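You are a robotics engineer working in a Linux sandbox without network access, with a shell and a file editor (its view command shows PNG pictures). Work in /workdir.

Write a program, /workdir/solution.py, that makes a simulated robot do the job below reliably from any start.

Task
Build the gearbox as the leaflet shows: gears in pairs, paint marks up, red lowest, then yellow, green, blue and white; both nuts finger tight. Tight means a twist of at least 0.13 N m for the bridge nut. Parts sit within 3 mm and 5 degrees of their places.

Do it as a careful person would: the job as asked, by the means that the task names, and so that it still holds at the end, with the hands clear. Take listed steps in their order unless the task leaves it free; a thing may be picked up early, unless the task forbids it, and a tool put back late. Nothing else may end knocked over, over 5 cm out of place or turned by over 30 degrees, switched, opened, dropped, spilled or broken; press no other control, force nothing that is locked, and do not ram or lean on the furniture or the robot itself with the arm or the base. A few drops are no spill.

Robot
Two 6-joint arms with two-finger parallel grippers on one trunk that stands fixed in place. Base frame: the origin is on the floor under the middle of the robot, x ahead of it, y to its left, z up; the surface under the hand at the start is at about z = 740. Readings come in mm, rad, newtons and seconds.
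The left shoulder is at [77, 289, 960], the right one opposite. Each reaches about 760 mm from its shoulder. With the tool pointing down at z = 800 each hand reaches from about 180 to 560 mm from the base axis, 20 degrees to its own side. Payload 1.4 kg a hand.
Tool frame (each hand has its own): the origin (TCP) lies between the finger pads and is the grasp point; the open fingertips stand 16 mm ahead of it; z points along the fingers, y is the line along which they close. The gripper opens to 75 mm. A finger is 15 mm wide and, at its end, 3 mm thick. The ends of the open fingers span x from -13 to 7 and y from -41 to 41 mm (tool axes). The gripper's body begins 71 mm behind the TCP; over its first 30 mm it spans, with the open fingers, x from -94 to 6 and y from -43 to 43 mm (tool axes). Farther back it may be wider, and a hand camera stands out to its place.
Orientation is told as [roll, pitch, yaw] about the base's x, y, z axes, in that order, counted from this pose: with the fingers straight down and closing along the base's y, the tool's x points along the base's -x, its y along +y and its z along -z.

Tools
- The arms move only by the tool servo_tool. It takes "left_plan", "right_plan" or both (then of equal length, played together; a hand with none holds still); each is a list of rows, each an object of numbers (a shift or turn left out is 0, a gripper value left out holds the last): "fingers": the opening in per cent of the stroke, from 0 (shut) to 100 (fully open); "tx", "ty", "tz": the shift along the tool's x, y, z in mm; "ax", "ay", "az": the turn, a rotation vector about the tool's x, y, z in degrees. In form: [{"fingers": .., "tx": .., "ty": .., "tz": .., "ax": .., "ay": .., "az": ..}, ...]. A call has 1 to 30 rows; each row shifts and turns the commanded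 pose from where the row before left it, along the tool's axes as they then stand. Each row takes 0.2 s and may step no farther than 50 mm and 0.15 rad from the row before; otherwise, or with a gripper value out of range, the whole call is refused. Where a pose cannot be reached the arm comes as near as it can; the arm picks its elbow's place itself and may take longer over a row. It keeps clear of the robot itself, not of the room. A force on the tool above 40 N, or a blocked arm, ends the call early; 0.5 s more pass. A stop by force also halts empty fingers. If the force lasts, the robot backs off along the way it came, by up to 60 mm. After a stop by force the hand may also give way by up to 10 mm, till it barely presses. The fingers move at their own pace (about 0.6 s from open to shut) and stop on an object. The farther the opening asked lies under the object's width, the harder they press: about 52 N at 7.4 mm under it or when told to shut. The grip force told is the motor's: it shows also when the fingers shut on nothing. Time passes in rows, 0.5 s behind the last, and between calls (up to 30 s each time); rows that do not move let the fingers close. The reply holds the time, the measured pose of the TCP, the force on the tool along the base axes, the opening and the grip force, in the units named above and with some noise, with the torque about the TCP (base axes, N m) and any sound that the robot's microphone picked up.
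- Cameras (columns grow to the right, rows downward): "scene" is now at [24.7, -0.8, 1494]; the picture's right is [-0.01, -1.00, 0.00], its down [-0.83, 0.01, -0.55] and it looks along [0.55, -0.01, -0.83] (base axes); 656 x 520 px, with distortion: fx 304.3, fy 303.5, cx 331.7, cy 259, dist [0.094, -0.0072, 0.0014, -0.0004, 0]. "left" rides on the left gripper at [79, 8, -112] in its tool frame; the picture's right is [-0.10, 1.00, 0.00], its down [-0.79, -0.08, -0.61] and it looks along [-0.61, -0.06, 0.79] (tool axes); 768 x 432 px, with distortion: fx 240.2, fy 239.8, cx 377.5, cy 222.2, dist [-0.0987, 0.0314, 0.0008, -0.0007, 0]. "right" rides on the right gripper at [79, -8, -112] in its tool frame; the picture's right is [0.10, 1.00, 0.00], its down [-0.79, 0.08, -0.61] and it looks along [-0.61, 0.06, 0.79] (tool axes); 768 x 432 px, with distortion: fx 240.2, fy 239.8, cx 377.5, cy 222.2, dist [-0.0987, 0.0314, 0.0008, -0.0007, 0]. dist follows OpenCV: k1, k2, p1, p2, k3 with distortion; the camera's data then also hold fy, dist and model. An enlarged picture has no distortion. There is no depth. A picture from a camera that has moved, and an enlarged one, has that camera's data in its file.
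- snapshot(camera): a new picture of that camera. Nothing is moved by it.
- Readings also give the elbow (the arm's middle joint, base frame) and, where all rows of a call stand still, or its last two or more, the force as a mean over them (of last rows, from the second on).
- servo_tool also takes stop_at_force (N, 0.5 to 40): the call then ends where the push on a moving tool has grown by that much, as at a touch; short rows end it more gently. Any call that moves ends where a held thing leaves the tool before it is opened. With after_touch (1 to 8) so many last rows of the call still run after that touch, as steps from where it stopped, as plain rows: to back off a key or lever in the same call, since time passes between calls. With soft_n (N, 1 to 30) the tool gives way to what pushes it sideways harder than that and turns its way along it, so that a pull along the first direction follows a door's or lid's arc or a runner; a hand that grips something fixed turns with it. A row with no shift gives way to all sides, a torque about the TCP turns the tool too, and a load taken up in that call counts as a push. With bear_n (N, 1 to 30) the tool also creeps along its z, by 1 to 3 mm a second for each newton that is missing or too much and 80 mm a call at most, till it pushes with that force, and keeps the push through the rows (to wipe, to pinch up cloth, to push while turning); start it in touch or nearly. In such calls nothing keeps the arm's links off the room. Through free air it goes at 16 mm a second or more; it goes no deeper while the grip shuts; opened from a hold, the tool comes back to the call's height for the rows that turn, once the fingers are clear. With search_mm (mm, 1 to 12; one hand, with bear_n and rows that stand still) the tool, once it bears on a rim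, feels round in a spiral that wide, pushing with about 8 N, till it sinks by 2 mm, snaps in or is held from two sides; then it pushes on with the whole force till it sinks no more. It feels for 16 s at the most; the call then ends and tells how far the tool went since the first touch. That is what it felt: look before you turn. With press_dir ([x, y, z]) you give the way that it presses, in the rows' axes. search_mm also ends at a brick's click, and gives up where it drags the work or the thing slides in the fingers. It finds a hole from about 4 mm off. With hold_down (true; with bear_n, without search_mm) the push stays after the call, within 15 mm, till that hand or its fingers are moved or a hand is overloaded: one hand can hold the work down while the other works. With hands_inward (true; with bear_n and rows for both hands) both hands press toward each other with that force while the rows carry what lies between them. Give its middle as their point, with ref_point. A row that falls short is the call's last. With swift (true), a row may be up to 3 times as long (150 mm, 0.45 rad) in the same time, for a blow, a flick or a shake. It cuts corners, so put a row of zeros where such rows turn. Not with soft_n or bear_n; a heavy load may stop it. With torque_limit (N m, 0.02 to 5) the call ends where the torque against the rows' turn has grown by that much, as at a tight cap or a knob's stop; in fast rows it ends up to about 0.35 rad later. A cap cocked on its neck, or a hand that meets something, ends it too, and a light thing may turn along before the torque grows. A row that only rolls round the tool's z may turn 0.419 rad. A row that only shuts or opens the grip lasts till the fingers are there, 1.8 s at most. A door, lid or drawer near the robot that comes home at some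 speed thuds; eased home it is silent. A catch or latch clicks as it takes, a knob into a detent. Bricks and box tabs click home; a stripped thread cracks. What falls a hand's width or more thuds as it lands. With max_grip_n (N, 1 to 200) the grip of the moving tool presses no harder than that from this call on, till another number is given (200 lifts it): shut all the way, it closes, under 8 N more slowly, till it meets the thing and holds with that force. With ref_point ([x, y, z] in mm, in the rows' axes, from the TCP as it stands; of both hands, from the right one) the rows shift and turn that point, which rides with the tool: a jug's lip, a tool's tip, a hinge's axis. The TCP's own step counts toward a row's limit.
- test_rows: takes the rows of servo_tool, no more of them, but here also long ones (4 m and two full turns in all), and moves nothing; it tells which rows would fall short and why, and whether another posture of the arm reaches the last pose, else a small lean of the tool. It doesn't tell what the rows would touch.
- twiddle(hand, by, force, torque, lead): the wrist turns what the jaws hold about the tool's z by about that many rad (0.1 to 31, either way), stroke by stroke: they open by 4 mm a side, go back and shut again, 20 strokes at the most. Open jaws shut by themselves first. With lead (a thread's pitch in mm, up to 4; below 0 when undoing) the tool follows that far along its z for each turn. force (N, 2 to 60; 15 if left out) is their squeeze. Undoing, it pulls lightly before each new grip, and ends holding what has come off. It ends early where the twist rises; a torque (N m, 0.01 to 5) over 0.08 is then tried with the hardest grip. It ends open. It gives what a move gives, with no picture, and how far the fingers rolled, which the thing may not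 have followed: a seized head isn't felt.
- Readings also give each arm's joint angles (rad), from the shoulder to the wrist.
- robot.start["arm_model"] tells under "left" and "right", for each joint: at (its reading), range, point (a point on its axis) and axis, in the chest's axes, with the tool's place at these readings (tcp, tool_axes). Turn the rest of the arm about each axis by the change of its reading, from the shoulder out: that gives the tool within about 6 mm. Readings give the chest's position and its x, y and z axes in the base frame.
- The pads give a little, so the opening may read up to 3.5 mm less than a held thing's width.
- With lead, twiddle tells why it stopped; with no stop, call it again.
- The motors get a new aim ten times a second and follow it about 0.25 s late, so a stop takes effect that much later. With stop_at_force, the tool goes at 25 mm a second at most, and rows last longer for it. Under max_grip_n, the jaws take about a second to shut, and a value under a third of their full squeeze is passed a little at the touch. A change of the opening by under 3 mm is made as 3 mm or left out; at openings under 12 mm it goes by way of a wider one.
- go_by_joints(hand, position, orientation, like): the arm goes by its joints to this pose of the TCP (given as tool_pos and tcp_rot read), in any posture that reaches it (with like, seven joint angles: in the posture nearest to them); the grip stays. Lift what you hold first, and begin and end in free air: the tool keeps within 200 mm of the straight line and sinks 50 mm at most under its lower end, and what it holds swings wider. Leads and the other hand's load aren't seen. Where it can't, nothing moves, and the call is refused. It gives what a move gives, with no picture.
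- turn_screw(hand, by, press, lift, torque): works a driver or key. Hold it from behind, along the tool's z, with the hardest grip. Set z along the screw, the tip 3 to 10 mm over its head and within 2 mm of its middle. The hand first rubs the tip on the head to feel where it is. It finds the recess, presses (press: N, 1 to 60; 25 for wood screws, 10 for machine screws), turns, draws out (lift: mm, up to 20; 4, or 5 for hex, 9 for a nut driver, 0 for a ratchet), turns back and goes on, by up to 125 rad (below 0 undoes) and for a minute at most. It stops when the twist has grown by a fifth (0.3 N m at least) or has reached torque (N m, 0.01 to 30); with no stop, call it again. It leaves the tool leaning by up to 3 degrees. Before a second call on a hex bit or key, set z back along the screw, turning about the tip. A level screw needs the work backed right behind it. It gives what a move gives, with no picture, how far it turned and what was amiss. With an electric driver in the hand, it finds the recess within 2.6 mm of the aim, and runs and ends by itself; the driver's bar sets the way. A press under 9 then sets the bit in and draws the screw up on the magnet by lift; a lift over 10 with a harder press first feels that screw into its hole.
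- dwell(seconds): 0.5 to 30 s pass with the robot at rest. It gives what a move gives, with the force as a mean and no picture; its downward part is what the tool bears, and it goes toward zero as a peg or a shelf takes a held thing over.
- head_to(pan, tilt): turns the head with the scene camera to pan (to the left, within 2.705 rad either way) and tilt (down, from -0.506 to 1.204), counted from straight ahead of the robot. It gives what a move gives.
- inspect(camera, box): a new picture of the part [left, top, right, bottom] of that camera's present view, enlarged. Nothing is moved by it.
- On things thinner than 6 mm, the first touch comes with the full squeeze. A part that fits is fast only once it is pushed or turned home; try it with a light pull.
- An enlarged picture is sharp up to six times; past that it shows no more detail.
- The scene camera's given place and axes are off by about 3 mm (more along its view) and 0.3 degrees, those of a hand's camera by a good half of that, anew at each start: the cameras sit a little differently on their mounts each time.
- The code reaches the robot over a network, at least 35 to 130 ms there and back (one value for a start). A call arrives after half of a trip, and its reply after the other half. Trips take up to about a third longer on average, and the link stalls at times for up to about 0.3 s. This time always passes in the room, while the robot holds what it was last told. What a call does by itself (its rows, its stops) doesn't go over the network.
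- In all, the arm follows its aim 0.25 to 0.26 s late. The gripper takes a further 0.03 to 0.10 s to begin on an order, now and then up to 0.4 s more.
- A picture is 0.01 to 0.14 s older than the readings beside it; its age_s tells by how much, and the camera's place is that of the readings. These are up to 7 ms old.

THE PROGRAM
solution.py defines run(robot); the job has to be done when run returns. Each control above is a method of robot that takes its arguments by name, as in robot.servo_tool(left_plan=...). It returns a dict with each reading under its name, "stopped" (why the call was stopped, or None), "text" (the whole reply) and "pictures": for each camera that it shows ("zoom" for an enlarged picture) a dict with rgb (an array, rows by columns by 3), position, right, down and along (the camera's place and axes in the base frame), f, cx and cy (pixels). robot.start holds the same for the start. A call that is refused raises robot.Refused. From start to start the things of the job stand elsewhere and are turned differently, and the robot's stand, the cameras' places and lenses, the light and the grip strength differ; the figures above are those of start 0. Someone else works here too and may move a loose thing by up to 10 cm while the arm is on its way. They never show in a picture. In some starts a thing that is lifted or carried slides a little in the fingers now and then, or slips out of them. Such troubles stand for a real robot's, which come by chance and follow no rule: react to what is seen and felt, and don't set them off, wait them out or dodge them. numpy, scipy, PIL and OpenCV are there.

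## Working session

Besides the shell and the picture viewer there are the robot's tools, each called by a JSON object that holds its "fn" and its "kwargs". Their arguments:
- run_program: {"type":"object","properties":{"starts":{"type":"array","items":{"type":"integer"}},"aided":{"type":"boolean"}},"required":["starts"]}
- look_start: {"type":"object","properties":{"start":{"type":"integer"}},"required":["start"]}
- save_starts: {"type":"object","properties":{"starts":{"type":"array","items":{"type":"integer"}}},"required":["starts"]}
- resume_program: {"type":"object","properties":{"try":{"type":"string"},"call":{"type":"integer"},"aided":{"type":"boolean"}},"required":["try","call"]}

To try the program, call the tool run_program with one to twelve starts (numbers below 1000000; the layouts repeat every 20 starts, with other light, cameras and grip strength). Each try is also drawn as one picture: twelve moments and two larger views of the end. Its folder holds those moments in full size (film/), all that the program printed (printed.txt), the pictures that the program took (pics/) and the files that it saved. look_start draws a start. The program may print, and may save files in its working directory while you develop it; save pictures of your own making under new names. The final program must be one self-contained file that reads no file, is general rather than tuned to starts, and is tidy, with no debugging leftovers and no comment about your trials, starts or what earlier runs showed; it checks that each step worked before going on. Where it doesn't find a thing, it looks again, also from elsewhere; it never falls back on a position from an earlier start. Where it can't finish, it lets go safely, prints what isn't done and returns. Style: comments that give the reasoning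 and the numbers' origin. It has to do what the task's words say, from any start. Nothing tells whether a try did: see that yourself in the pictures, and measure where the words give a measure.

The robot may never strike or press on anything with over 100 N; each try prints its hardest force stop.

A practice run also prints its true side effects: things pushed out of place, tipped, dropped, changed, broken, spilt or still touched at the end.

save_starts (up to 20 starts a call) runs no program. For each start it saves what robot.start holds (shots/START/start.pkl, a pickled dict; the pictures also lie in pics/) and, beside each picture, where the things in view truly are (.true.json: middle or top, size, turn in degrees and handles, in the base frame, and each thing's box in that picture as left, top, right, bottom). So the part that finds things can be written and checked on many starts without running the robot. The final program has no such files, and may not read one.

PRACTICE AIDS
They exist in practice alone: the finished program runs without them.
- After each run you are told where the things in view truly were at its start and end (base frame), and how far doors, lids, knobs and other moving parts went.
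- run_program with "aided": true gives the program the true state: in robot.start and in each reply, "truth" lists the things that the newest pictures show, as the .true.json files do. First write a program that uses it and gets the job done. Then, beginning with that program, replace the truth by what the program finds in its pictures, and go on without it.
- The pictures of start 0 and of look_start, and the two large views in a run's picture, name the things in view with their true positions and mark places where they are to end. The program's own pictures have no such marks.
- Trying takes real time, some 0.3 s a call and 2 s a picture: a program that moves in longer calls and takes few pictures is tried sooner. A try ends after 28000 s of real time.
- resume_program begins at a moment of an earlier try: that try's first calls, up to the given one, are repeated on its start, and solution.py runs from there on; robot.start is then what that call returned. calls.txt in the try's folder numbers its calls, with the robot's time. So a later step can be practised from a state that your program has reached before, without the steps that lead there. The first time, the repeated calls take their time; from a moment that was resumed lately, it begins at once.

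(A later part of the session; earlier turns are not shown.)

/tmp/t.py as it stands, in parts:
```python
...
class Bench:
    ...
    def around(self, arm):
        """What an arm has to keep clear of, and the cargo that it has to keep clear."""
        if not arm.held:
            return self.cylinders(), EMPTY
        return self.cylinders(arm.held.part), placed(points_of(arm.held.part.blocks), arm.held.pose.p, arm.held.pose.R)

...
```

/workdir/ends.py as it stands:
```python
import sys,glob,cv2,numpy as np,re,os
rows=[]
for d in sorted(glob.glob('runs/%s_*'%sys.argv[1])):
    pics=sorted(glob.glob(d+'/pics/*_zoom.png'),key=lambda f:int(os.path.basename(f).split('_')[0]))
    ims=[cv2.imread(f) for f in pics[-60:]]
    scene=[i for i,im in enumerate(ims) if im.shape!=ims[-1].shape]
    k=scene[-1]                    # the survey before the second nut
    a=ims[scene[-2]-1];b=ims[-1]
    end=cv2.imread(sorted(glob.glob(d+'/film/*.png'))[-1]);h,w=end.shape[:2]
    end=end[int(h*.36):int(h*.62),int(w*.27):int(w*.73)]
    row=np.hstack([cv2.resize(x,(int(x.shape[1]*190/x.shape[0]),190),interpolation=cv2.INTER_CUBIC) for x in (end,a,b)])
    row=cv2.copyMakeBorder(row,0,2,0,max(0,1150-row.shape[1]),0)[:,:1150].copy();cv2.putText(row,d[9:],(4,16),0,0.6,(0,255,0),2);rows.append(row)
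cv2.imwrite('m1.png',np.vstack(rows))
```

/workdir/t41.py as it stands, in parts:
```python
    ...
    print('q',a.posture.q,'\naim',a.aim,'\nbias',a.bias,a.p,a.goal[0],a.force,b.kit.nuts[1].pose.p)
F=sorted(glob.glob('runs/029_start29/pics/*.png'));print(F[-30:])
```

{"fn": "run_program", "kwargs": {"starts": [154,155,156,157,158,159]}}

```text
start 154: the program ran to its end; ended at 1944 s after 989 calls; force stops 0; side effects: none; picture: runs/073_start154/film.png
truly, at the start (base frame, mm): thin gear shaft middle [590.0, 225.0, 829.0], turned -90.0 degrees; small thrust collar middle [360.0, 65.0, 756.0], turned -90.0 degrees; red marked bright gear middle [495.0, 240.0, 761.0], turned -90.0 degrees; yellow marked bright gear middle [375.0, 150.0, 761.0], turned -90.0 degrees; green marked bright gear middle [585.0, 150.0, 761.0], turned -90.0 degrees; blue marked bright gear middle [485.0, 160.0, 761.0], turned -90.0 degrees; white marked bright gear middle [390.0, 250.0, 761.0], turned -90.0 degrees; small shaft sleeve middle [355.0, 0.0, 758.0], turned -90.0 degrees; thick gear shaft middle [590.0, -295.0, 829.0], turned -90.0 degrees; large thrust collar middle [360.0, -125.0, 756.0], turned -90.0 degrees; red marked dark gear middle [375.0, -225.0, 761.0], turned -90.0 degrees; yellow marked dark gear middle [510.0, -355.0, 761.0], turned -90.0 degrees; green marked dark gear middle [490.0, -235.0, 761.0], turned -90.0 degrees; blue marked dark gear middle [395.0, -345.0, 761.0], turned -90.0 degrees; white marked dark gear middle [587.0, -210.0, 761.0], turned -90.0 degrees; large shaft sleeve middle [355.0, -60.0, 758.0], turned -90.0 degrees
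truly, at the end (base frame, mm): thin gear shaft middle [476.0, 7.0, 834.0], turned -117.0 degrees; small thrust collar middle [475.0, 7.0, 786.0], turned -116.0 degrees; yellow marked bright gear middle [475.0, 7.0, 818.0], turned -115.0 degrees; green marked bright gear middle [475.0, 7.0, 837.0], turned -124.0 degrees; blue marked bright gear middle [476.0, 7.0, 856.0], turned -122.0 degrees; white marked bright gear middle [476.0, 7.0, 875.0], turned -132.0 degrees; small shaft sleeve middle [476.0, 8.0, 891.0], turned -94.0 degrees; thick gear shaft middle [475.0, -55.0, 834.0], turned -60.0 degrees; large thrust collar middle [475.0, -55.0, 786.0], turned -62.0 degrees; red marked dark gear middle [475.0, -55.0, 799.0], turned -44.0 degrees; yellow marked dark gear middle [476.0, -55.0, 818.0], turned -24.0 degrees; green marked dark gear middle [475.0, -55.0, 837.0], turned -39.0 degrees; blue marked dark gear middle [476.0, -55.0, 856.0], turned -23.0 degrees; white marked dark gear middle [475.0, -55.0, 875.0], turned -41.0 degrees; large shaft sleeve middle [475.0, -54.0, 891.0], turned -84.0 degrees; bearing bridge middle [475.0, -31.0, 904.0], turned -90.0 degrees
The gearbox is built, and both nuts are tight.

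start 155: the program ran to its end; ended at 1944 s after 994 calls; force stops 0; side effects: none; picture: runs/073_start155/film.png
truly, at the start (base frame, mm): thin gear shaft middle [590.0, 225.0, 829.0], turned -90.0 degrees; small thrust collar middle [360.0, 65.0, 756.0], turned -90.0 degrees; red marked bright gear middle [495.0, 240.0, 761.0], turned -90.0 degrees; yellow marked bright gear middle [375.0, 150.0, 761.0], turned -90.0 degrees; green marked bright gear middle [585.0, 150.0, 761.0], turned -90.0 degrees; blue marked bright gear middle [485.0, 160.0, 761.0], turned -90.0 degrees; white marked bright gear middle [390.0, 250.0, 761.0], turned -90.0 degrees; small shaft sleeve middle [355.0, 0.0, 758.0], turned -90.0 degrees; thick gear shaft middle [590.0, -295.0, 829.0], turned -90.0 degrees; large thrust collar middle [360.0, -125.0, 756.0], turned -90.0 degrees; red marked dark gear middle [375.0, -225.0, 761.0], turned -90.0 degrees; yellow marked dark gear middle [510.0, -355.0, 761.0], turned -90.0 degrees; green marked dark gear middle [490.0, -235.0, 761.0], turned -90.0 degrees; blue marked dark gear middle [395.0, -345.0, 761.0], turned -90.0 degrees; white marked dark gear middle [587.0, -210.0, 761.0], turned -90.0 degrees; large shaft sleeve middle [355.0, -60.0, 758.0], turned -90.0 degrees
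truly, at the end (base frame, mm): thin gear shaft middle [475.0, 8.0, 834.0], turned -118.0 degrees; small thrust collar middle [475.0, 8.0, 786.0], turned -59.0 degrees; red marked bright gear middle [476.0, 8.0, 799.0], turned -88.0 degrees; yellow marked bright gear middle [475.0, 8.0, 818.0], turned -58.0 degrees; green marked bright gear middle [476.0, 8.0, 837.0], turned -81.0 degrees; blue marked bright gear middle [475.0, 8.0, 856.0], turned -79.0 degrees; white marked bright gear middle [475.0, 8.0, 875.0], turned -103.0 degrees; small shaft sleeve middle [475.0, 8.0, 891.0], turned -52.0 degrees; thick gear shaft middle [475.0, -54.0, 834.0], turned -59.0 degrees; large thrust collar middle [475.0, -54.0, 786.0], turned -33.0 degrees; red marked dark gear middle [475.0, -54.0, 799.0], turned -44.0 degrees; yellow marked dark gear middle [476.0, -54.0, 818.0], turned -52.0 degrees; green marked dark gear middle [475.0, -54.0, 837.0], turned -39.0 degrees; blue marked dark gear middle [475.0, -54.0, 856.0], turned -22.0 degrees; white marked dark gear middle [475.0, -54.0, 875.0], turned -40.0 degrees; large shaft sleeve middle [475.0, -54.0, 891.0], turned -99.0 degrees
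red bright gear: the red bright gear is not to be seen where it should be
The gearbox is built, and both nuts are tight.

start 156: the program ran to its end; ended at 1894 s after 991 calls; force stops 0; side effects: none; picture: runs/073_start156/film.png
truly, at the start (base frame, mm): thin gear shaft middle [590.0, 225.0, 829.0], turned -90.0 degrees; small thrust collar middle [360.0, 65.0, 756.0], turned -90.0 degrees; red marked bright gear middle [495.0, 240.0, 761.0], turned -90.0 degrees; yellow marked bright gear middle [375.0, 150.0, 761.0], turned -90.0 degrees; green marked bright gear middle [585.0, 150.0, 761.0], turned -90.0 degrees; blue marked bright gear middle [485.0, 160.0, 761.0], turned -90.0 degrees; white marked bright gear middle [390.0, 250.0, 761.0], turned -90.0 degrees; small shaft sleeve middle [355.0, 0.0, 758.0], turned -90.0 degrees; thick gear shaft middle [590.0, -295.0, 829.0], turned -90.0 degrees; large thrust collar middle [360.0, -125.0, 756.0], turned -90.0 degrees; red marked dark gear middle [375.0, -225.0, 761.0], turned -90.0 degrees; yellow marked dark gear middle [510.0, -355.0, 761.0], turned -90.0 degrees; green marked dark gear middle [490.0, -235.0, 761.0], turned -90.0 degrees; blue marked dark gear middle [395.0, -345.0, 761.0], turned -90.0 degrees; white marked dark gear middle [587.0, -210.0, 761.0], turned -90.0 degrees; large shaft sleeve middle [355.0, -60.0, 758.0], turned -90.0 degrees
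truly, at the end (base frame, mm): thin gear shaft middle [476.0, 8.0, 834.0], turned -118.0 degrees; small thrust collar middle [476.0, 8.0, 786.0], turned -118.0 degrees; red marked bright gear middle [476.0, 8.0, 799.0], turned -136.0 degrees; yellow marked bright gear middle [476.0, 8.0, 818.0], turned -43.0 degrees; green marked bright gear middle [475.0, 8.0, 837.0], turned -125.0 degrees; blue marked bright gear middle [476.0, 8.0, 856.0], turned -122.0 degrees; white marked bright gear middle [476.0, 8.0, 875.0], turned -132.0 degrees; small shaft sleeve middle [475.0, 8.0, 891.0], turned -80.0 degrees; thick gear shaft middle [475.0, -54.0, 834.0], turned -59.0 degrees; large thrust collar middle [475.0, -54.0, 786.0], turned -105.0 degrees; red marked dark gear middle [475.0, -54.0, 799.0], turned -44.0 degrees; yellow marked dark gear middle [475.0, -54.0, 818.0], turned -67.0 degrees; green marked dark gear middle [475.0, -54.0, 837.0], turned -39.0 degrees; blue marked dark gear middle [475.0, -54.0, 856.0], turned -22.0 degrees; white marked dark gear middle [475.0, -54.0, 875.0], turned -40.0 degrees; large shaft sleeve middle [475.0, -54.0, 891.0], turned -113.0 degrees
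The gearbox is built, and both nuts are tight.

start 157: the program ran to its end; ended at 1888 s after 968 calls; force stops 0; side effects: none; picture: runs/073_start157/film.png
truly, at the start (base frame, mm): thin gear shaft middle [590.0, 225.0, 829.0], turned -90.0 degrees; small thrust collar middle [360.0, 65.0, 756.0], turned -90.0 degrees; red marked bright gear middle [495.0, 240.0, 761.0], turned -90.0 degrees; yellow marked bright gear middle [375.0, 150.0, 761.0], turned -90.0 degrees; green marked bright gear middle [585.0, 150.0, 761.0], turned -90.0 degrees; blue marked bright gear middle [485.0, 160.0, 761.0], turned -90.0 degrees; white marked bright gear middle [390.0, 250.0, 761.0], turned -90.0 degrees; small shaft sleeve middle [355.0, 0.0, 758.0], turned -90.0 degrees; thick gear shaft middle [590.0, -295.0, 829.0], turned -90.0 degrees; large thrust collar middle [360.0, -125.0, 756.0], turned -90.0 degrees; red marked dark gear middle [375.0, -225.0, 761.0], turned -90.0 degrees; yellow marked dark gear middle [510.0, -355.0, 761.0], turned -90.0 degrees; green marked dark gear middle [490.0, -235.0, 761.0], turned -90.0 degrees; blue marked dark gear middle [395.0, -345.0, 761.0], turned -90.0 degrees; white marked dark gear middle [587.0, -210.0, 761.0], turned -90.0 degrees; large shaft sleeve middle [355.0, -60.0, 758.0], turned -90.0 degrees
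truly, at the end (base frame, mm): thin gear shaft middle [476.0, 7.0, 834.0], turned -102.0 degrees; small thrust collar middle [476.0, 8.0, 786.0], turned -62.0 degrees; red marked bright gear middle [476.0, 8.0, 799.0], turned -103.0 degrees; yellow marked bright gear middle [476.0, 7.0, 818.0], turned -85.0 degrees; green marked bright gear middle [476.0, 7.0, 837.0], turned -95.0 degrees; blue marked bright gear middle [476.0, 7.0, 856.0], turned -93.0 degrees; white marked bright gear middle [476.0, 7.0, 875.0], turned -131.0 degrees; small shaft sleeve middle [476.0, 7.0, 891.0], turned -114.0 degrees; thick gear shaft middle [475.0, -55.0, 834.0], turned -60.0 degrees; large thrust collar middle [475.0, -55.0, 786.0], turned -61.0 degrees; red marked dark gear middle [476.0, -54.0, 799.0], turned -44.0 degrees; yellow marked dark gear middle [476.0, -55.0, 818.0], turned -24.0 degrees; green marked dark gear middle [475.0, -55.0, 837.0], turned -40.0 degrees; blue marked dark gear middle [476.0, -55.0, 856.0], turned -23.0 degrees; white marked dark gear middle [476.0, -54.0, 875.0], turned -41.0 degrees; large shaft sleeve middle [476.0, -55.0, 891.0], turned -41.0 degrees
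The gearbox is built, and both nuts are tight.

start 158: the program ran to its end; ended at 1992 s after 1009 calls; force stops 0; side effects: none; picture: runs/073_start158/film.png
truly, at the start (base frame, mm): thin gear shaft middle [590.0, 225.0, 829.0], turned -90.0 degrees; small thrust collar middle [360.0, 65.0, 756.0], turned -90.0 degrees; red marked bright gear middle [495.0, 240.0, 761.0], turned -90.0 degrees; yellow marked bright gear middle [375.0, 150.0, 761.0], turned -90.0 degrees; green marked bright gear middle [585.0, 150.0, 761.0], turned -90.0 degrees; blue marked bright gear middle [485.0, 160.0, 761.0], turned -90.0 degrees; white marked bright gear middle [390.0, 250.0, 761.0], turned -90.0 degrees; small shaft sleeve middle [355.0, 0.0, 758.0], turned -90.0 degrees; thick gear shaft middle [590.0, -295.0, 829.0], turned -90.0 degrees; large thrust collar middle [360.0, -125.0, 756.0], turned -90.0 degrees; red marked dark gear middle [375.0, -225.0, 761.0], turned -90.0 degrees; yellow marked dark gear middle [510.0, -355.0, 761.0], turned -90.0 degrees; green marked dark gear middle [490.0, -235.0, 761.0], turned -90.0 degrees; blue marked dark gear middle [395.0, -345.0, 761.0], turned -90.0 degrees; white marked dark gear middle [587.0, -210.0, 761.0], turned -90.0 degrees; large shaft sleeve middle [355.0, -60.0, 758.0], turned -90.0 degrees
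truly, at the end (base frame, mm): thin gear shaft middle [476.0, 8.0, 834.0], turned -117.0 degrees; small thrust collar middle [475.0, 8.0, 786.0], turned -117.0 degrees; red marked bright gear middle [476.0, 8.0, 799.0], turned -111.0 degrees; yellow marked bright gear middle [476.0, 8.0, 818.0], turned -71.0 degrees; green marked bright gear middle [476.0, 8.0, 837.0], turned -82.0 degrees; blue marked bright gear middle [475.0, 8.0, 856.0], turned -79.0 degrees; white marked bright gear middle [476.0, 7.0, 875.0], turned -146.0 degrees; small shaft sleeve middle [476.0, 8.0, 891.0], turned -53.0 degrees; thick gear shaft middle [475.0, -54.0, 834.0], turned -61.0 degrees; large thrust collar middle [475.0, -54.0, 786.0], turned -60.0 degrees; red marked dark gear middle [476.0, -54.0, 799.0], turned -48.0 degrees; yellow marked dark gear middle [476.0, -55.0, 818.0], turned -24.0 degrees; green marked dark gear middle [475.0, -54.0, 837.0], turned -40.0 degrees; blue marked dark gear middle [475.0, -54.0, 856.0], turned -24.0 degrees; white marked dark gear middle [476.0, -54.0, 875.0], turned -41.0 degrees; large shaft sleeve middle [475.0, -55.0, 891.0], turned -70.0 degrees
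red bright gear: the left arm was stopped: stopped in row 9 (left hand): the held thing left the tool; the commanded pose is now the measured one
The gearbox is built, and both nuts are tight.

start 159: the program ran to its end; ended at 2017 s after 984 calls; force stops 0; side effects: none; picture: runs/073_start159/film.png
truly, at the start (base frame, mm): thin gear shaft middle [590.0, 225.0, 829.0], turned -90.0 degrees; small thrust collar middle [360.0, 65.0, 756.0], turned -90.0 degrees; red marked bright gear middle [495.0, 240.0, 761.0], turned -90.0 degrees; yellow marked bright gear middle [375.0, 150.0, 761.0], turned -90.0 degrees; green marked bright gear middle [585.0, 150.0, 761.0], turned -90.0 degrees; blue marked bright gear middle [485.0, 160.0, 761.0], turned -90.0 degrees; white marked bright gear middle [390.0, 250.0, 761.0], turned -90.0 degrees; small shaft sleeve middle [355.0, 0.0, 758.0], turned -90.0 degrees; thick gear shaft middle [590.0, -295.0, 829.0], turned -90.0 degrees; large thrust collar middle [360.0, -125.0, 756.0], turned -90.0 degrees; red marked dark gear middle [375.0, -225.0, 761.0], turned -90.0 degrees; yellow marked dark gear middle [510.0, -355.0, 761.0], turned -90.0 degrees; green marked dark gear middle [490.0, -235.0, 761.0], turned -90.0 degrees; blue marked dark gear middle [395.0, -345.0, 761.0], turned -90.0 degrees; white marked dark gear middle [587.0, -210.0, 761.0], turned -90.0 degrees; large shaft sleeve middle [355.0, -60.0, 758.0], turned -90.0 degrees
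truly, at the end (base frame, mm): thin gear shaft middle [476.0, 8.0, 834.0], turned -118.0 degrees; small thrust collar middle [476.0, 8.0, 786.0], turned -115.0 degrees; red marked bright gear middle [476.0, 8.0, 799.0], turned -105.0 degrees; yellow marked bright gear middle [475.0, 8.0, 818.0], turned -86.0 degrees; green marked bright gear middle [475.0, 8.0, 837.0], turned -125.0 degrees; blue marked bright gear middle [476.0, 7.0, 856.0], turned -122.0 degrees; white marked bright gear middle [476.0, 7.0, 875.0], turned -132.0 degrees; small shaft sleeve middle [476.0, 7.0, 891.0], turned -79.0 degrees; thick gear shaft middle [475.0, -54.0, 834.0], turned -60.0 degrees; large thrust collar middle [475.0, -54.0, 786.0], turned -60.0 degrees; red marked dark gear middle [476.0, -55.0, 799.0], turned -45.0 degrees; yellow marked dark gear middle [475.0, -54.0, 818.0], turned -24.0 degrees; green marked dark gear middle [475.0, -54.0, 837.0], turned -40.0 degrees; blue marked dark gear middle [476.0, -54.0, 856.0], turned -24.0 degrees; white marked dark gear middle [476.0, -54.0, 875.0], turned -41.0 degrees; large shaft sleeve middle [476.0, -54.0, 891.0], turned -84.0 degrees
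The gearbox is built, and both nuts are tight.
```

```bash
cd /workdir && cmp solution.py final_v2.py && echo same && python3 ends.py 073 && ls runs/073_start154/film
```

```text
same
00_0s.png
01_63s.png
02_165s.png
03_250s.png
04_380s.png
05_628s.png
06_748s.png
07_921s.png
08_1077s.png
09_1300s.png
10_1771s.png
11_1944s.png
```

View /workdir/m1.png

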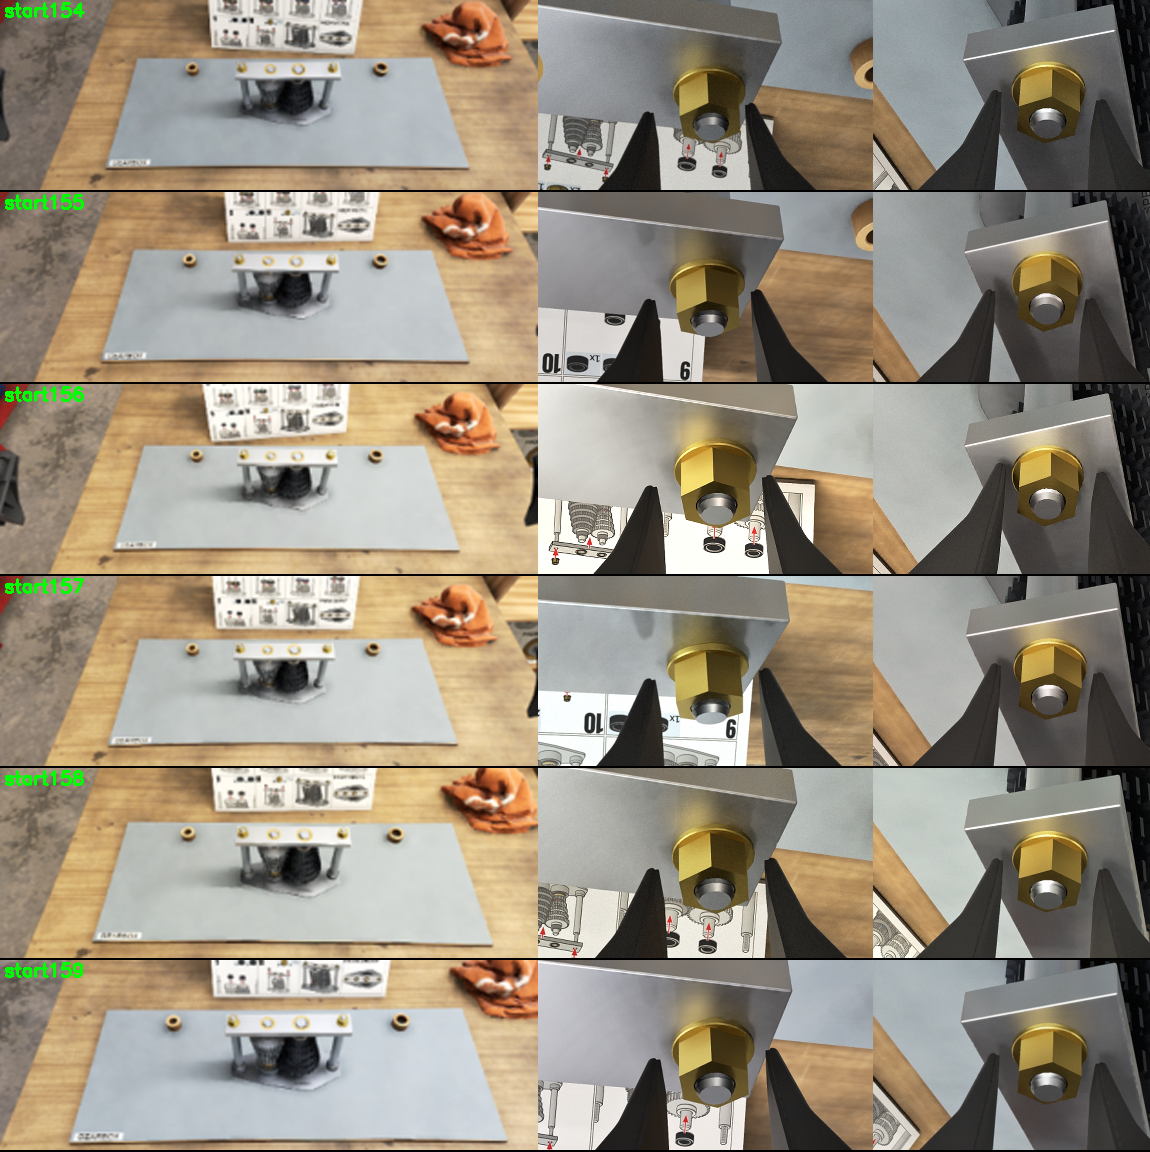

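View /workdir/runs/073_start154/film.png

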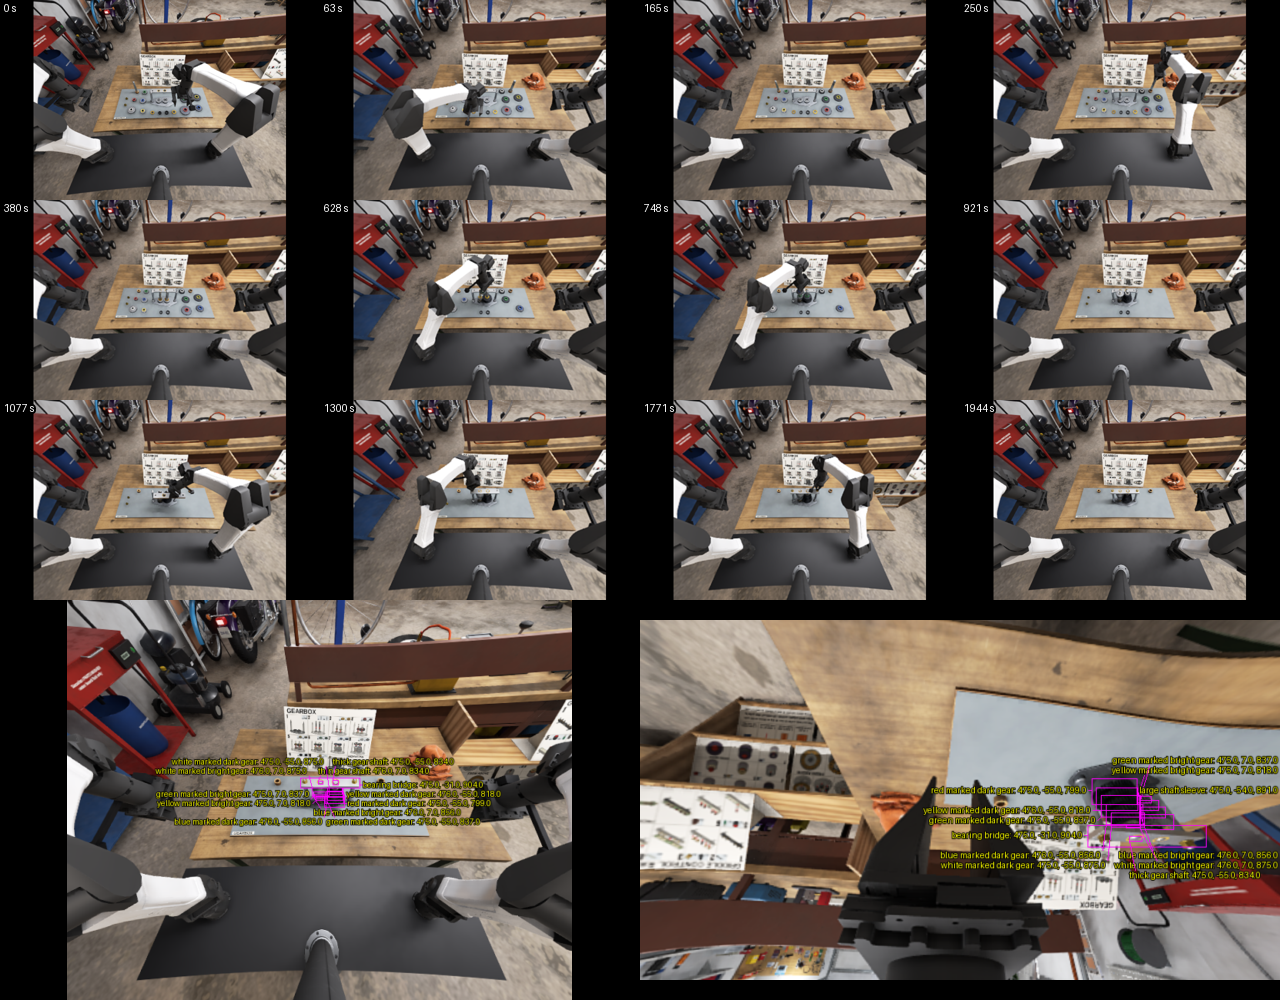

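```bash
cd /workdir && cat > around.py <<'E'
import sys,cv2,glob,os,numpy as np
# around.py run:first_scene:last_scene[:max] ... -> m2.png ; pictures between two scene snapshots
rows=[]
for arg in sys.argv[1:]:
    d,a,b,*m=arg.split(':');d=glob.glob('runs/*'+d)[-1]
    fs=sorted(glob.glob(d+'/pics/*.png'),key=lambda f:int(os.path.basename(f).split('_')[0]))
    sc=[i for i,f in enumerate(fs) if f.endswith('scene.png')]
    sel=[f for f in fs[sc[int(a)]:sc[int(b)]] if f.endswith('zoom.png')]
    if m: n=int(m[0]);sel=sel[:n] if n>0 else sel[n:]
    ims=[]
    for f in sel:
        im=cv2.imread(f);s=min(250/im.shape[1],170/im.shape[0]);im=cv2.resize(im,None,fx=s,fy=s,interpolation=cv2.INTER_AREA)
        t=np.zeros((170,250,3),np.uint8);t[:im.shape[0],:im.shape[1]]=im[:170,:250];cv2.putText(t,d[-3:]+' '+os.path.basename(f)[:4],(4,14),0,0.45,(0,255,0),1);ims.append(t)
    while len(ims)%6: ims.append(np.zeros((170,250,3),np.uint8))
    rows+=[np.hstack(ims[i:i+6]) for i in range(0,len(ims),6)]
cv2.imwrite('m2.png',np.vstack(rows))
E
python3 around.py 073_start154:6:7 073_start155:6:8:12 073_start158:6:8:18
```

```text
(no output)
```

View /workdir/m2.png

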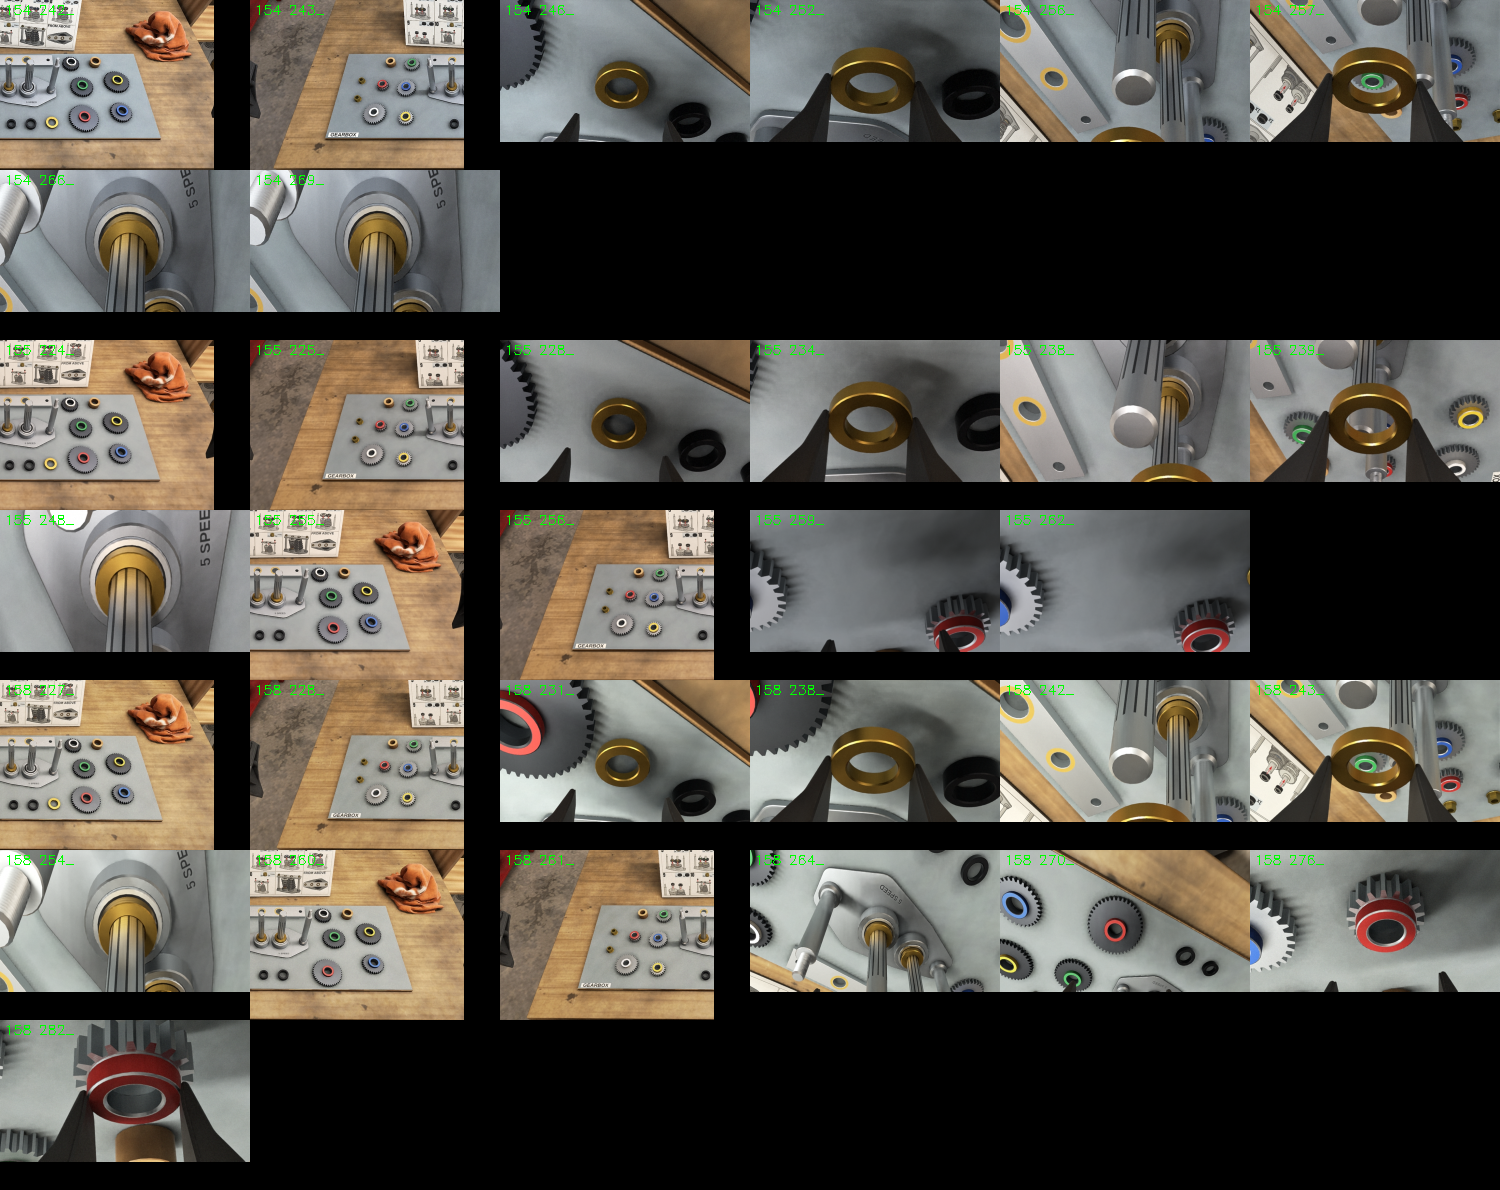

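```bash
cd /workdir && python3 around.py 073_start154:7:8:-6 073_start158:8:9:12
```

```text
(no output)
```

View /workdir/m2.png

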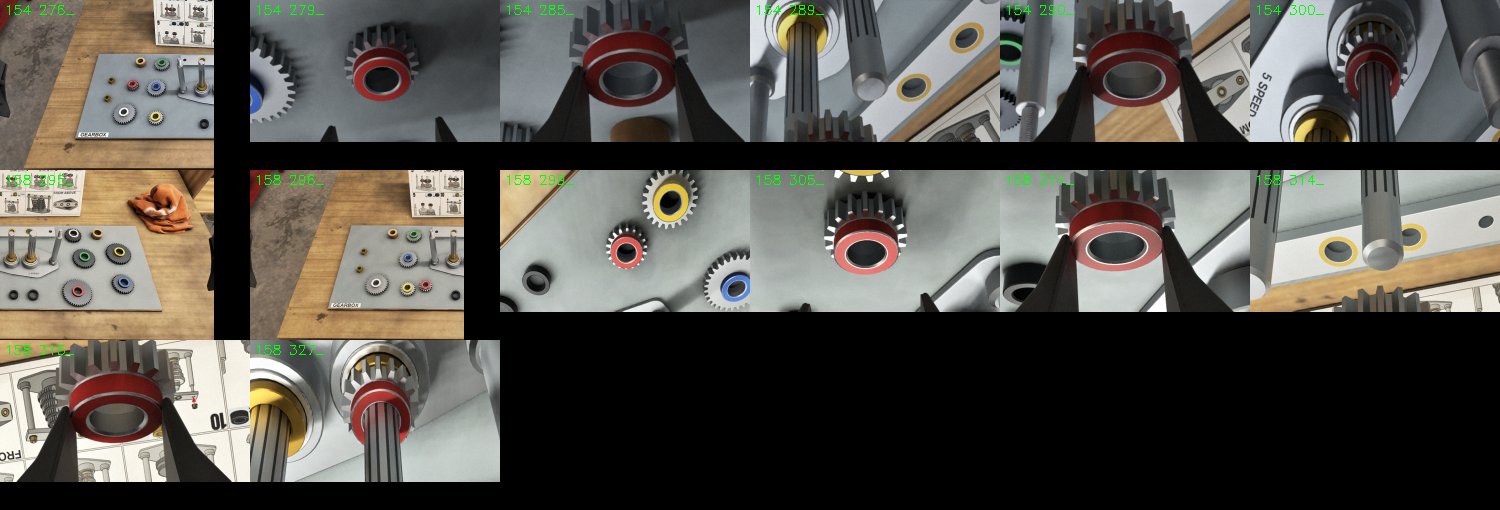

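{"fn": "run_program", "kwargs": {"starts": [160,161,162,163,164,165]}}

```text
start 160: the program ran to its end; ended at 1981 s after 1039 calls; force stops 0; side effects: none; picture: runs/074_start160/film.png
truly, at the start (base frame, mm): thin gear shaft middle [590.0, 225.0, 829.0], turned -90.0 degrees; small thrust collar middle [360.0, 65.0, 756.0], turned -90.0 degrees; red marked bright gear middle [495.0, 240.0, 761.0], turned -90.0 degrees; yellow marked bright gear middle [375.0, 150.0, 761.0], turned -90.0 degrees; green marked bright gear middle [585.0, 150.0, 761.0], turned -90.0 degrees; blue marked bright gear middle [485.0, 160.0, 761.0], turned -90.0 degrees; white marked bright gear middle [390.0, 250.0, 761.0], turned -90.0 degrees; small shaft sleeve middle [355.0, 0.0, 758.0], turned -90.0 degrees; thick gear shaft middle [590.0, -295.0, 829.0], turned -90.0 degrees; large thrust collar middle [360.0, -125.0, 756.0], turned -90.0 degrees; red marked dark gear middle [375.0, -225.0, 761.0], turned -90.0 degrees; yellow marked dark gear middle [510.0, -355.0, 761.0], turned -90.0 degrees; green marked dark gear middle [490.0, -235.0, 761.0], turned -90.0 degrees; blue marked dark gear middle [395.0, -345.0, 761.0], turned -90.0 degrees; white marked dark gear middle [587.0, -210.0, 761.0], turned -90.0 degrees; large shaft sleeve middle [355.0, -60.0, 758.0], turned -90.0 degrees
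truly, at the end (base frame, mm): thin gear shaft middle [476.0, 8.0, 834.0], turned -118.0 degrees; small thrust collar middle [476.0, 8.0, 786.0], turned -79.0 degrees; red marked bright gear middle [476.0, 8.0, 799.0], turned -79.0 degrees; yellow marked bright gear middle [476.0, 8.0, 818.0], turned -72.0 degrees; green marked bright gear middle [475.0, 8.0, 837.0], turned -81.0 degrees; blue marked bright gear middle [475.0, 7.0, 856.0], turned -79.0 degrees; white marked bright gear middle [475.0, 7.0, 875.0], turned -131.0 degrees; small shaft sleeve middle [476.0, 8.0, 891.0], turned -113.0 degrees; thick gear shaft middle [475.0, -54.0, 834.0], turned -60.0 degrees; large thrust collar middle [475.0, -54.0, 786.0], turned -62.0 degrees; red marked dark gear middle [475.0, -55.0, 799.0], turned -44.0 degrees; yellow marked dark gear middle [475.0, -55.0, 818.0], turned -9.0 degrees; green marked dark gear middle [475.0, -54.0, 837.0], turned -32.0 degrees; blue marked dark gear middle [475.0, -55.0, 856.0], turned -23.0 degrees; white marked dark gear middle [475.0, -54.0, 875.0], turned -41.0 degrees; large shaft sleeve middle [475.0, -54.0, 891.0], turned -56.0 degrees
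thin collar: the thin collar is not to be seen where it should be
green dark gear: the right arm was stopped: stopped in row 4 (right hand): the held thing left the tool; the commanded pose is now the measured one
The gearbox is built, and both nuts are tight.

start 161: the program ran to its end; ended at 1970 s after 985 calls; force stops 0; side effects: none; picture: runs/074_start161/film.png
truly, at the start (base frame, mm): thin gear shaft middle [590.0, 225.0, 829.0], turned -90.0 degrees; small thrust collar middle [360.0, 65.0, 756.0], turned -90.0 degrees; red marked bright gear middle [495.0, 240.0, 761.0], turned -90.0 degrees; yellow marked bright gear middle [375.0, 150.0, 761.0], turned -90.0 degrees; green marked bright gear middle [585.0, 150.0, 761.0], turned -90.0 degrees; blue marked bright gear middle [485.0, 160.0, 761.0], turned -90.0 degrees; white marked bright gear middle [390.0, 250.0, 761.0], turned -90.0 degrees; small shaft sleeve middle [355.0, 0.0, 758.0], turned -90.0 degrees; thick gear shaft middle [590.0, -295.0, 829.0], turned -90.0 degrees; large thrust collar middle [360.0, -125.0, 756.0], turned -90.0 degrees; red marked dark gear middle [375.0, -225.0, 761.0], turned -90.0 degrees; yellow marked dark gear middle [510.0, -355.0, 761.0], turned -90.0 degrees; green marked dark gear middle [490.0, -235.0, 761.0], turned -90.0 degrees; blue marked dark gear middle [395.0, -345.0, 761.0], turned -90.0 degrees; white marked dark gear middle [587.0, -210.0, 761.0], turned -90.0 degrees; large shaft sleeve middle [355.0, -60.0, 758.0], turned -90.0 degrees
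truly, at the end (base frame, mm): thin gear shaft middle [476.0, 8.0, 834.0], turned -102.0 degrees; small thrust collar middle [476.0, 8.0, 786.0], turned -59.0 degrees; red marked bright gear middle [475.0, 7.0, 799.0], turned -89.0 degrees; yellow marked bright gear middle [475.0, 7.0, 818.0], turned -127.0 degrees; green marked bright gear middle [476.0, 7.0, 837.0], turned -81.0 degrees; blue marked bright gear middle [476.0, 8.0, 856.0], turned -79.0 degrees; white marked bright gear middle [476.0, 7.0, 875.0], turned -89.0 degrees; small shaft sleeve middle [476.0, 7.0, 891.0], turned -38.0 degrees; thick gear shaft middle [476.0, -54.0, 834.0], turned -60.0 degrees; large thrust collar middle [476.0, -54.0, 786.0], turned -61.0 degrees; red marked dark gear middle [475.0, -55.0, 799.0], turned -45.0 degrees; yellow marked dark gear middle [476.0, -54.0, 818.0], turned -24.0 degrees; green marked dark gear middle [476.0, -54.0, 837.0], turned -40.0 degrees; blue marked dark gear middle [476.0, -54.0, 856.0], turned -24.0 degrees; white marked dark gear middle [475.0, -54.0, 875.0], turned -41.0 degrees; large shaft sleeve middle [476.0, -54.0, 891.0], turned -41.0 degrees
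The gearbox is built, and both nuts are tight.

start 162: the program ran to its end; ended at 1945 s after 996 calls; force stops 0; side effects: none; picture: runs/074_start162/film.png
truly, at the start (base frame, mm): thin gear shaft middle [590.0, 225.0, 829.0], turned -90.0 degrees; small thrust collar middle [360.0, 65.0, 756.0], turned -90.0 degrees; red marked bright gear middle [495.0, 240.0, 761.0], turned -90.0 degrees; yellow marked bright gear middle [375.0, 150.0, 761.0], turned -90.0 degrees; green marked bright gear middle [585.0, 150.0, 761.0], turned -90.0 degrees; blue marked bright gear middle [485.0, 160.0, 761.0], turned -90.0 degrees; white marked bright gear middle [390.0, 250.0, 761.0], turned -90.0 degrees; small shaft sleeve middle [355.0, 0.0, 758.0], turned -90.0 degrees; thick gear shaft middle [590.0, -295.0, 829.0], turned -90.0 degrees; large thrust collar middle [360.0, -125.0, 756.0], turned -90.0 degrees; red marked dark gear middle [375.0, -225.0, 761.0], turned -90.0 degrees; yellow marked dark gear middle [510.0, -355.0, 761.0], turned -90.0 degrees; green marked dark gear middle [490.0, -235.0, 761.0], turned -90.0 degrees; blue marked dark gear middle [395.0, -345.0, 761.0], turned -90.0 degrees; white marked dark gear middle [587.0, -210.0, 761.0], turned -90.0 degrees; large shaft sleeve middle [355.0, -60.0, 758.0], turned -90.0 degrees
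truly, at the end (base frame, mm): thin gear shaft middle [476.0, 8.0, 834.0], turned -117.0 degrees; small thrust collar middle [475.0, 8.0, 786.0], turned -101.0 degrees; red marked bright gear middle [476.0, 8.0, 799.0], turned -89.0 degrees; yellow marked bright gear middle [476.0, 7.0, 818.0], turned -70.0 degrees; green marked bright gear middle [476.0, 7.0, 837.0], turned -83.0 degrees; blue marked bright gear middle [476.0, 7.0, 856.0], turned -78.0 degrees; white marked bright gear middle [475.0, 8.0, 875.0], turned -102.0 degrees; small shaft sleeve middle [476.0, 8.0, 891.0], turned -65.0 degrees; thick gear shaft middle [475.0, -54.0, 834.0], turned -62.0 degrees; large thrust collar middle [475.0, -54.0, 786.0], turned -62.0 degrees; red marked dark gear middle [475.0, -54.0, 799.0], turned -22.0 degrees; yellow marked dark gear middle [475.0, -54.0, 818.0], turned -67.0 degrees; green marked dark gear middle [476.0, -54.0, 837.0], turned -40.0 degrees; blue marked dark gear middle [476.0, -54.0, 856.0], turned -23.0 degrees; white marked dark gear middle [475.0, -54.0, 875.0], turned -41.0 degrees; large shaft sleeve middle [476.0, -54.0, 891.0], turned -84.0 degrees
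The gearbox is built, and both nuts are tight.

start 163: the program ran to its end; ended at 2052 s after 1009 calls; force stops 0; side effects: none; picture: runs/074_start163/film.png
truly, at the start (base frame, mm): thin gear shaft middle [590.0, 225.0, 829.0], turned -90.0 degrees; small thrust collar middle [360.0, 65.0, 756.0], turned -90.0 degrees; red marked bright gear middle [495.0, 240.0, 761.0], turned -90.0 degrees; yellow marked bright gear middle [375.0, 150.0, 761.0], turned -90.0 degrees; green marked bright gear middle [585.0, 150.0, 761.0], turned -90.0 degrees; blue marked bright gear middle [485.0, 160.0, 761.0], turned -90.0 degrees; white marked bright gear middle [390.0, 250.0, 761.0], turned -90.0 degrees; small shaft sleeve middle [355.0, 0.0, 758.0], turned -90.0 degrees; thick gear shaft middle [590.0, -295.0, 829.0], turned -90.0 degrees; large thrust collar middle [360.0, -125.0, 756.0], turned -90.0 degrees; red marked dark gear middle [375.0, -225.0, 761.0], turned -90.0 degrees; yellow marked dark gear middle [510.0, -355.0, 761.0], turned -90.0 degrees; green marked dark gear middle [490.0, -235.0, 761.0], turned -90.0 degrees; blue marked dark gear middle [395.0, -345.0, 761.0], turned -90.0 degrees; white marked dark gear middle [587.0, -210.0, 761.0], turned -90.0 degrees; large shaft sleeve middle [355.0, -60.0, 758.0], turned -90.0 degrees
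truly, at the end (base frame, mm): thin gear shaft middle [476.0, 8.0, 834.0], turned -118.0 degrees; small thrust collar middle [476.0, 7.0, 786.0], turned -59.0 degrees; red marked bright gear middle [476.0, 8.0, 799.0], turned -89.0 degrees; yellow marked bright gear middle [476.0, 7.0, 818.0], turned -71.0 degrees; green marked bright gear middle [475.0, 7.0, 837.0], turned -81.0 degrees; blue marked bright gear middle [476.0, 7.0, 856.0], turned -136.0 degrees; white marked bright gear middle [475.0, 8.0, 875.0], turned -102.0 degrees; small shaft sleeve middle [475.0, 8.0, 891.0], turned -52.0 degrees; thick gear shaft middle [476.0, -55.0, 834.0], turned -61.0 degrees; large thrust collar middle [476.0, -55.0, 786.0], turned -60.0 degrees; red marked dark gear middle [475.0, -55.0, 799.0], turned -73.0 degrees; yellow marked dark gear middle [476.0, -55.0, 818.0], turned -25.0 degrees; green marked dark gear middle [476.0, -55.0, 837.0], turned -40.0 degrees; blue marked dark gear middle [476.0, -54.0, 856.0], turned -53.0 degrees; white marked dark gear middle [476.0, -54.0, 875.0], turned -56.0 degrees; large shaft sleeve middle [476.0, -54.0, 891.0], turned -69.0 degrees
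bridge: the fingers did not get hold of the bridge
The gearbox is built, and both nuts are tight.

start 164: the program ran to its end; ended at 1866 s after 980 calls; force stops 0; side effects: none; picture: runs/074_start164/film.png
truly, at the start (base frame, mm): thin gear shaft middle [590.0, 225.0, 829.0], turned -90.0 degrees; small thrust collar middle [360.0, 65.0, 756.0], turned -90.0 degrees; red marked bright gear middle [495.0, 240.0, 761.0], turned -90.0 degrees; yellow marked bright gear middle [375.0, 150.0, 761.0], turned -90.0 degrees; green marked bright gear middle [585.0, 150.0, 761.0], turned -90.0 degrees; blue marked bright gear middle [485.0, 160.0, 761.0], turned -90.0 degrees; white marked bright gear middle [390.0, 250.0, 761.0], turned -90.0 degrees; small shaft sleeve middle [355.0, 0.0, 758.0], turned -90.0 degrees; thick gear shaft middle [590.0, -295.0, 829.0], turned -90.0 degrees; large thrust collar middle [360.0, -125.0, 756.0], turned -90.0 degrees; red marked dark gear middle [375.0, -225.0, 761.0], turned -90.0 degrees; yellow marked dark gear middle [510.0, -355.0, 761.0], turned -90.0 degrees; green marked dark gear middle [490.0, -235.0, 761.0], turned -90.0 degrees; blue marked dark gear middle [395.0, -345.0, 761.0], turned -90.0 degrees; white marked dark gear middle [587.0, -210.0, 761.0], turned -90.0 degrees; large shaft sleeve middle [355.0, -60.0, 758.0], turned -90.0 degrees
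truly, at the end (base frame, mm): thin gear shaft middle [476.0, 8.0, 834.0], turned -118.0 degrees; small thrust collar middle [476.0, 8.0, 786.0], turned -134.0 degrees; red marked bright gear middle [476.0, 8.0, 799.0], turned -88.0 degrees; yellow marked bright gear middle [476.0, 8.0, 818.0], turned -72.0 degrees; green marked bright gear middle [475.0, 8.0, 837.0], turned -81.0 degrees; blue marked bright gear middle [476.0, 8.0, 856.0], turned -79.0 degrees; white marked bright gear middle [476.0, 8.0, 875.0], turned -88.0 degrees; small shaft sleeve middle [476.0, 8.0, 891.0], turned -86.0 degrees; thick gear shaft middle [475.0, -53.0, 834.0], turned -58.0 degrees; large thrust collar middle [475.0, -53.0, 786.0], turned -33.0 degrees; red marked dark gear middle [475.0, -53.0, 799.0], turned -102.0 degrees; yellow marked dark gear middle [475.0, -53.0, 818.0], turned -8.0 degrees; green marked dark gear middle [475.0, -54.0, 837.0], turned -24.0 degrees; blue marked dark gear middle [475.0, -53.0, 856.0], turned -21.0 degrees; white marked dark gear middle [475.0, -53.0, 875.0], turned -25.0 degrees; large shaft sleeve middle [475.0, -53.0, 891.0], turned -143.0 degrees
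The gearbox is built, and both nuts are tight.

start 165: the program ran to its end; ended at 2152 s after 1071 calls; force stops 0; side effects: none; picture: runs/074_start165/film.png
truly, at the start (base frame, mm): thin gear shaft middle [590.0, 225.0, 829.0], turned -90.0 degrees; small thrust collar middle [360.0, 65.0, 756.0], turned -90.0 degrees; red marked bright gear middle [495.0, 240.0, 761.0], turned -90.0 degrees; yellow marked bright gear middle [375.0, 150.0, 761.0], turned -90.0 degrees; green marked bright gear middle [585.0, 150.0, 761.0], turned -90.0 degrees; blue marked bright gear middle [485.0, 160.0, 761.0], turned -90.0 degrees; white marked bright gear middle [390.0, 250.0, 761.0], turned -90.0 degrees; small shaft sleeve middle [355.0, 0.0, 758.0], turned -90.0 degrees; thick gear shaft middle [590.0, -295.0, 829.0], turned -90.0 degrees; large thrust collar middle [360.0, -125.0, 756.0], turned -90.0 degrees; red marked dark gear middle [375.0, -225.0, 761.0], turned -90.0 degrees; yellow marked dark gear middle [510.0, -355.0, 761.0], turned -90.0 degrees; green marked dark gear middle [490.0, -235.0, 761.0], turned -90.0 degrees; blue marked dark gear middle [395.0, -345.0, 761.0], turned -90.0 degrees; white marked dark gear middle [587.0, -210.0, 761.0], turned -90.0 degrees; large shaft sleeve middle [355.0, -60.0, 758.0], turned -90.0 degrees
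truly, at the end (base frame, mm): thin gear shaft middle [476.0, 8.0, 834.0], turned -118.0 degrees; small thrust collar middle [476.0, 8.0, 786.0], turned 7.0 degrees; red marked bright gear middle [476.0, 8.0, 799.0], turned -89.0 degrees; yellow marked bright gear middle [476.0, 8.0, 818.0], turned -71.0 degrees; green marked bright gear middle [476.0, 8.0, 837.0], turned -68.0 degrees; blue marked bright gear middle [475.0, 8.0, 856.0], turned -79.0 degrees; white marked bright gear middle [476.0, 7.0, 875.0], turned -88.0 degrees; small shaft sleeve middle [476.0, 8.0, 891.0], turned -51.0 degrees; thick gear shaft middle [476.0, -54.0, 834.0], turned -60.0 degrees; large thrust collar middle [476.0, -54.0, 786.0], turned -61.0 degrees; red marked dark gear middle [476.0, -54.0, 799.0], turned -113.0 degrees; yellow marked dark gear middle [476.0, -54.0, 818.0], turned -81.0 degrees; green marked dark gear middle [476.0, -54.0, 837.0], turned -40.0 degrees; blue marked dark gear middle [476.0, -54.0, 856.0], turned -5.0 degrees; white marked dark gear middle [475.0, -54.0, 875.0], turned -27.0 degrees; large shaft sleeve middle [476.0, -54.0, 891.0], turned -41.0 degrees
thin collar: the left arm was stopped: stopped in row 9 (left hand): the held thing left the tool; the commanded pose is now the measured one
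red dark gear: the right arm was stopped: stopped in row 12 (right hand): the held thing left the tool; the commanded pose is now the measured one
blue dark gear: the right arm was stopped: stopped in row 6 (right hand): the held thing left the tool; the commanded pose is now the measured one
The gearbox is built, and both nuts are tight.
```

```bash
cd /workdir && python3 ends.py 074 && ls runs/074_start163/pics | grep -c scene.png && python3 around.py 074_start163:19:21:24 074_start160:5:7:6
```

```text
23
```

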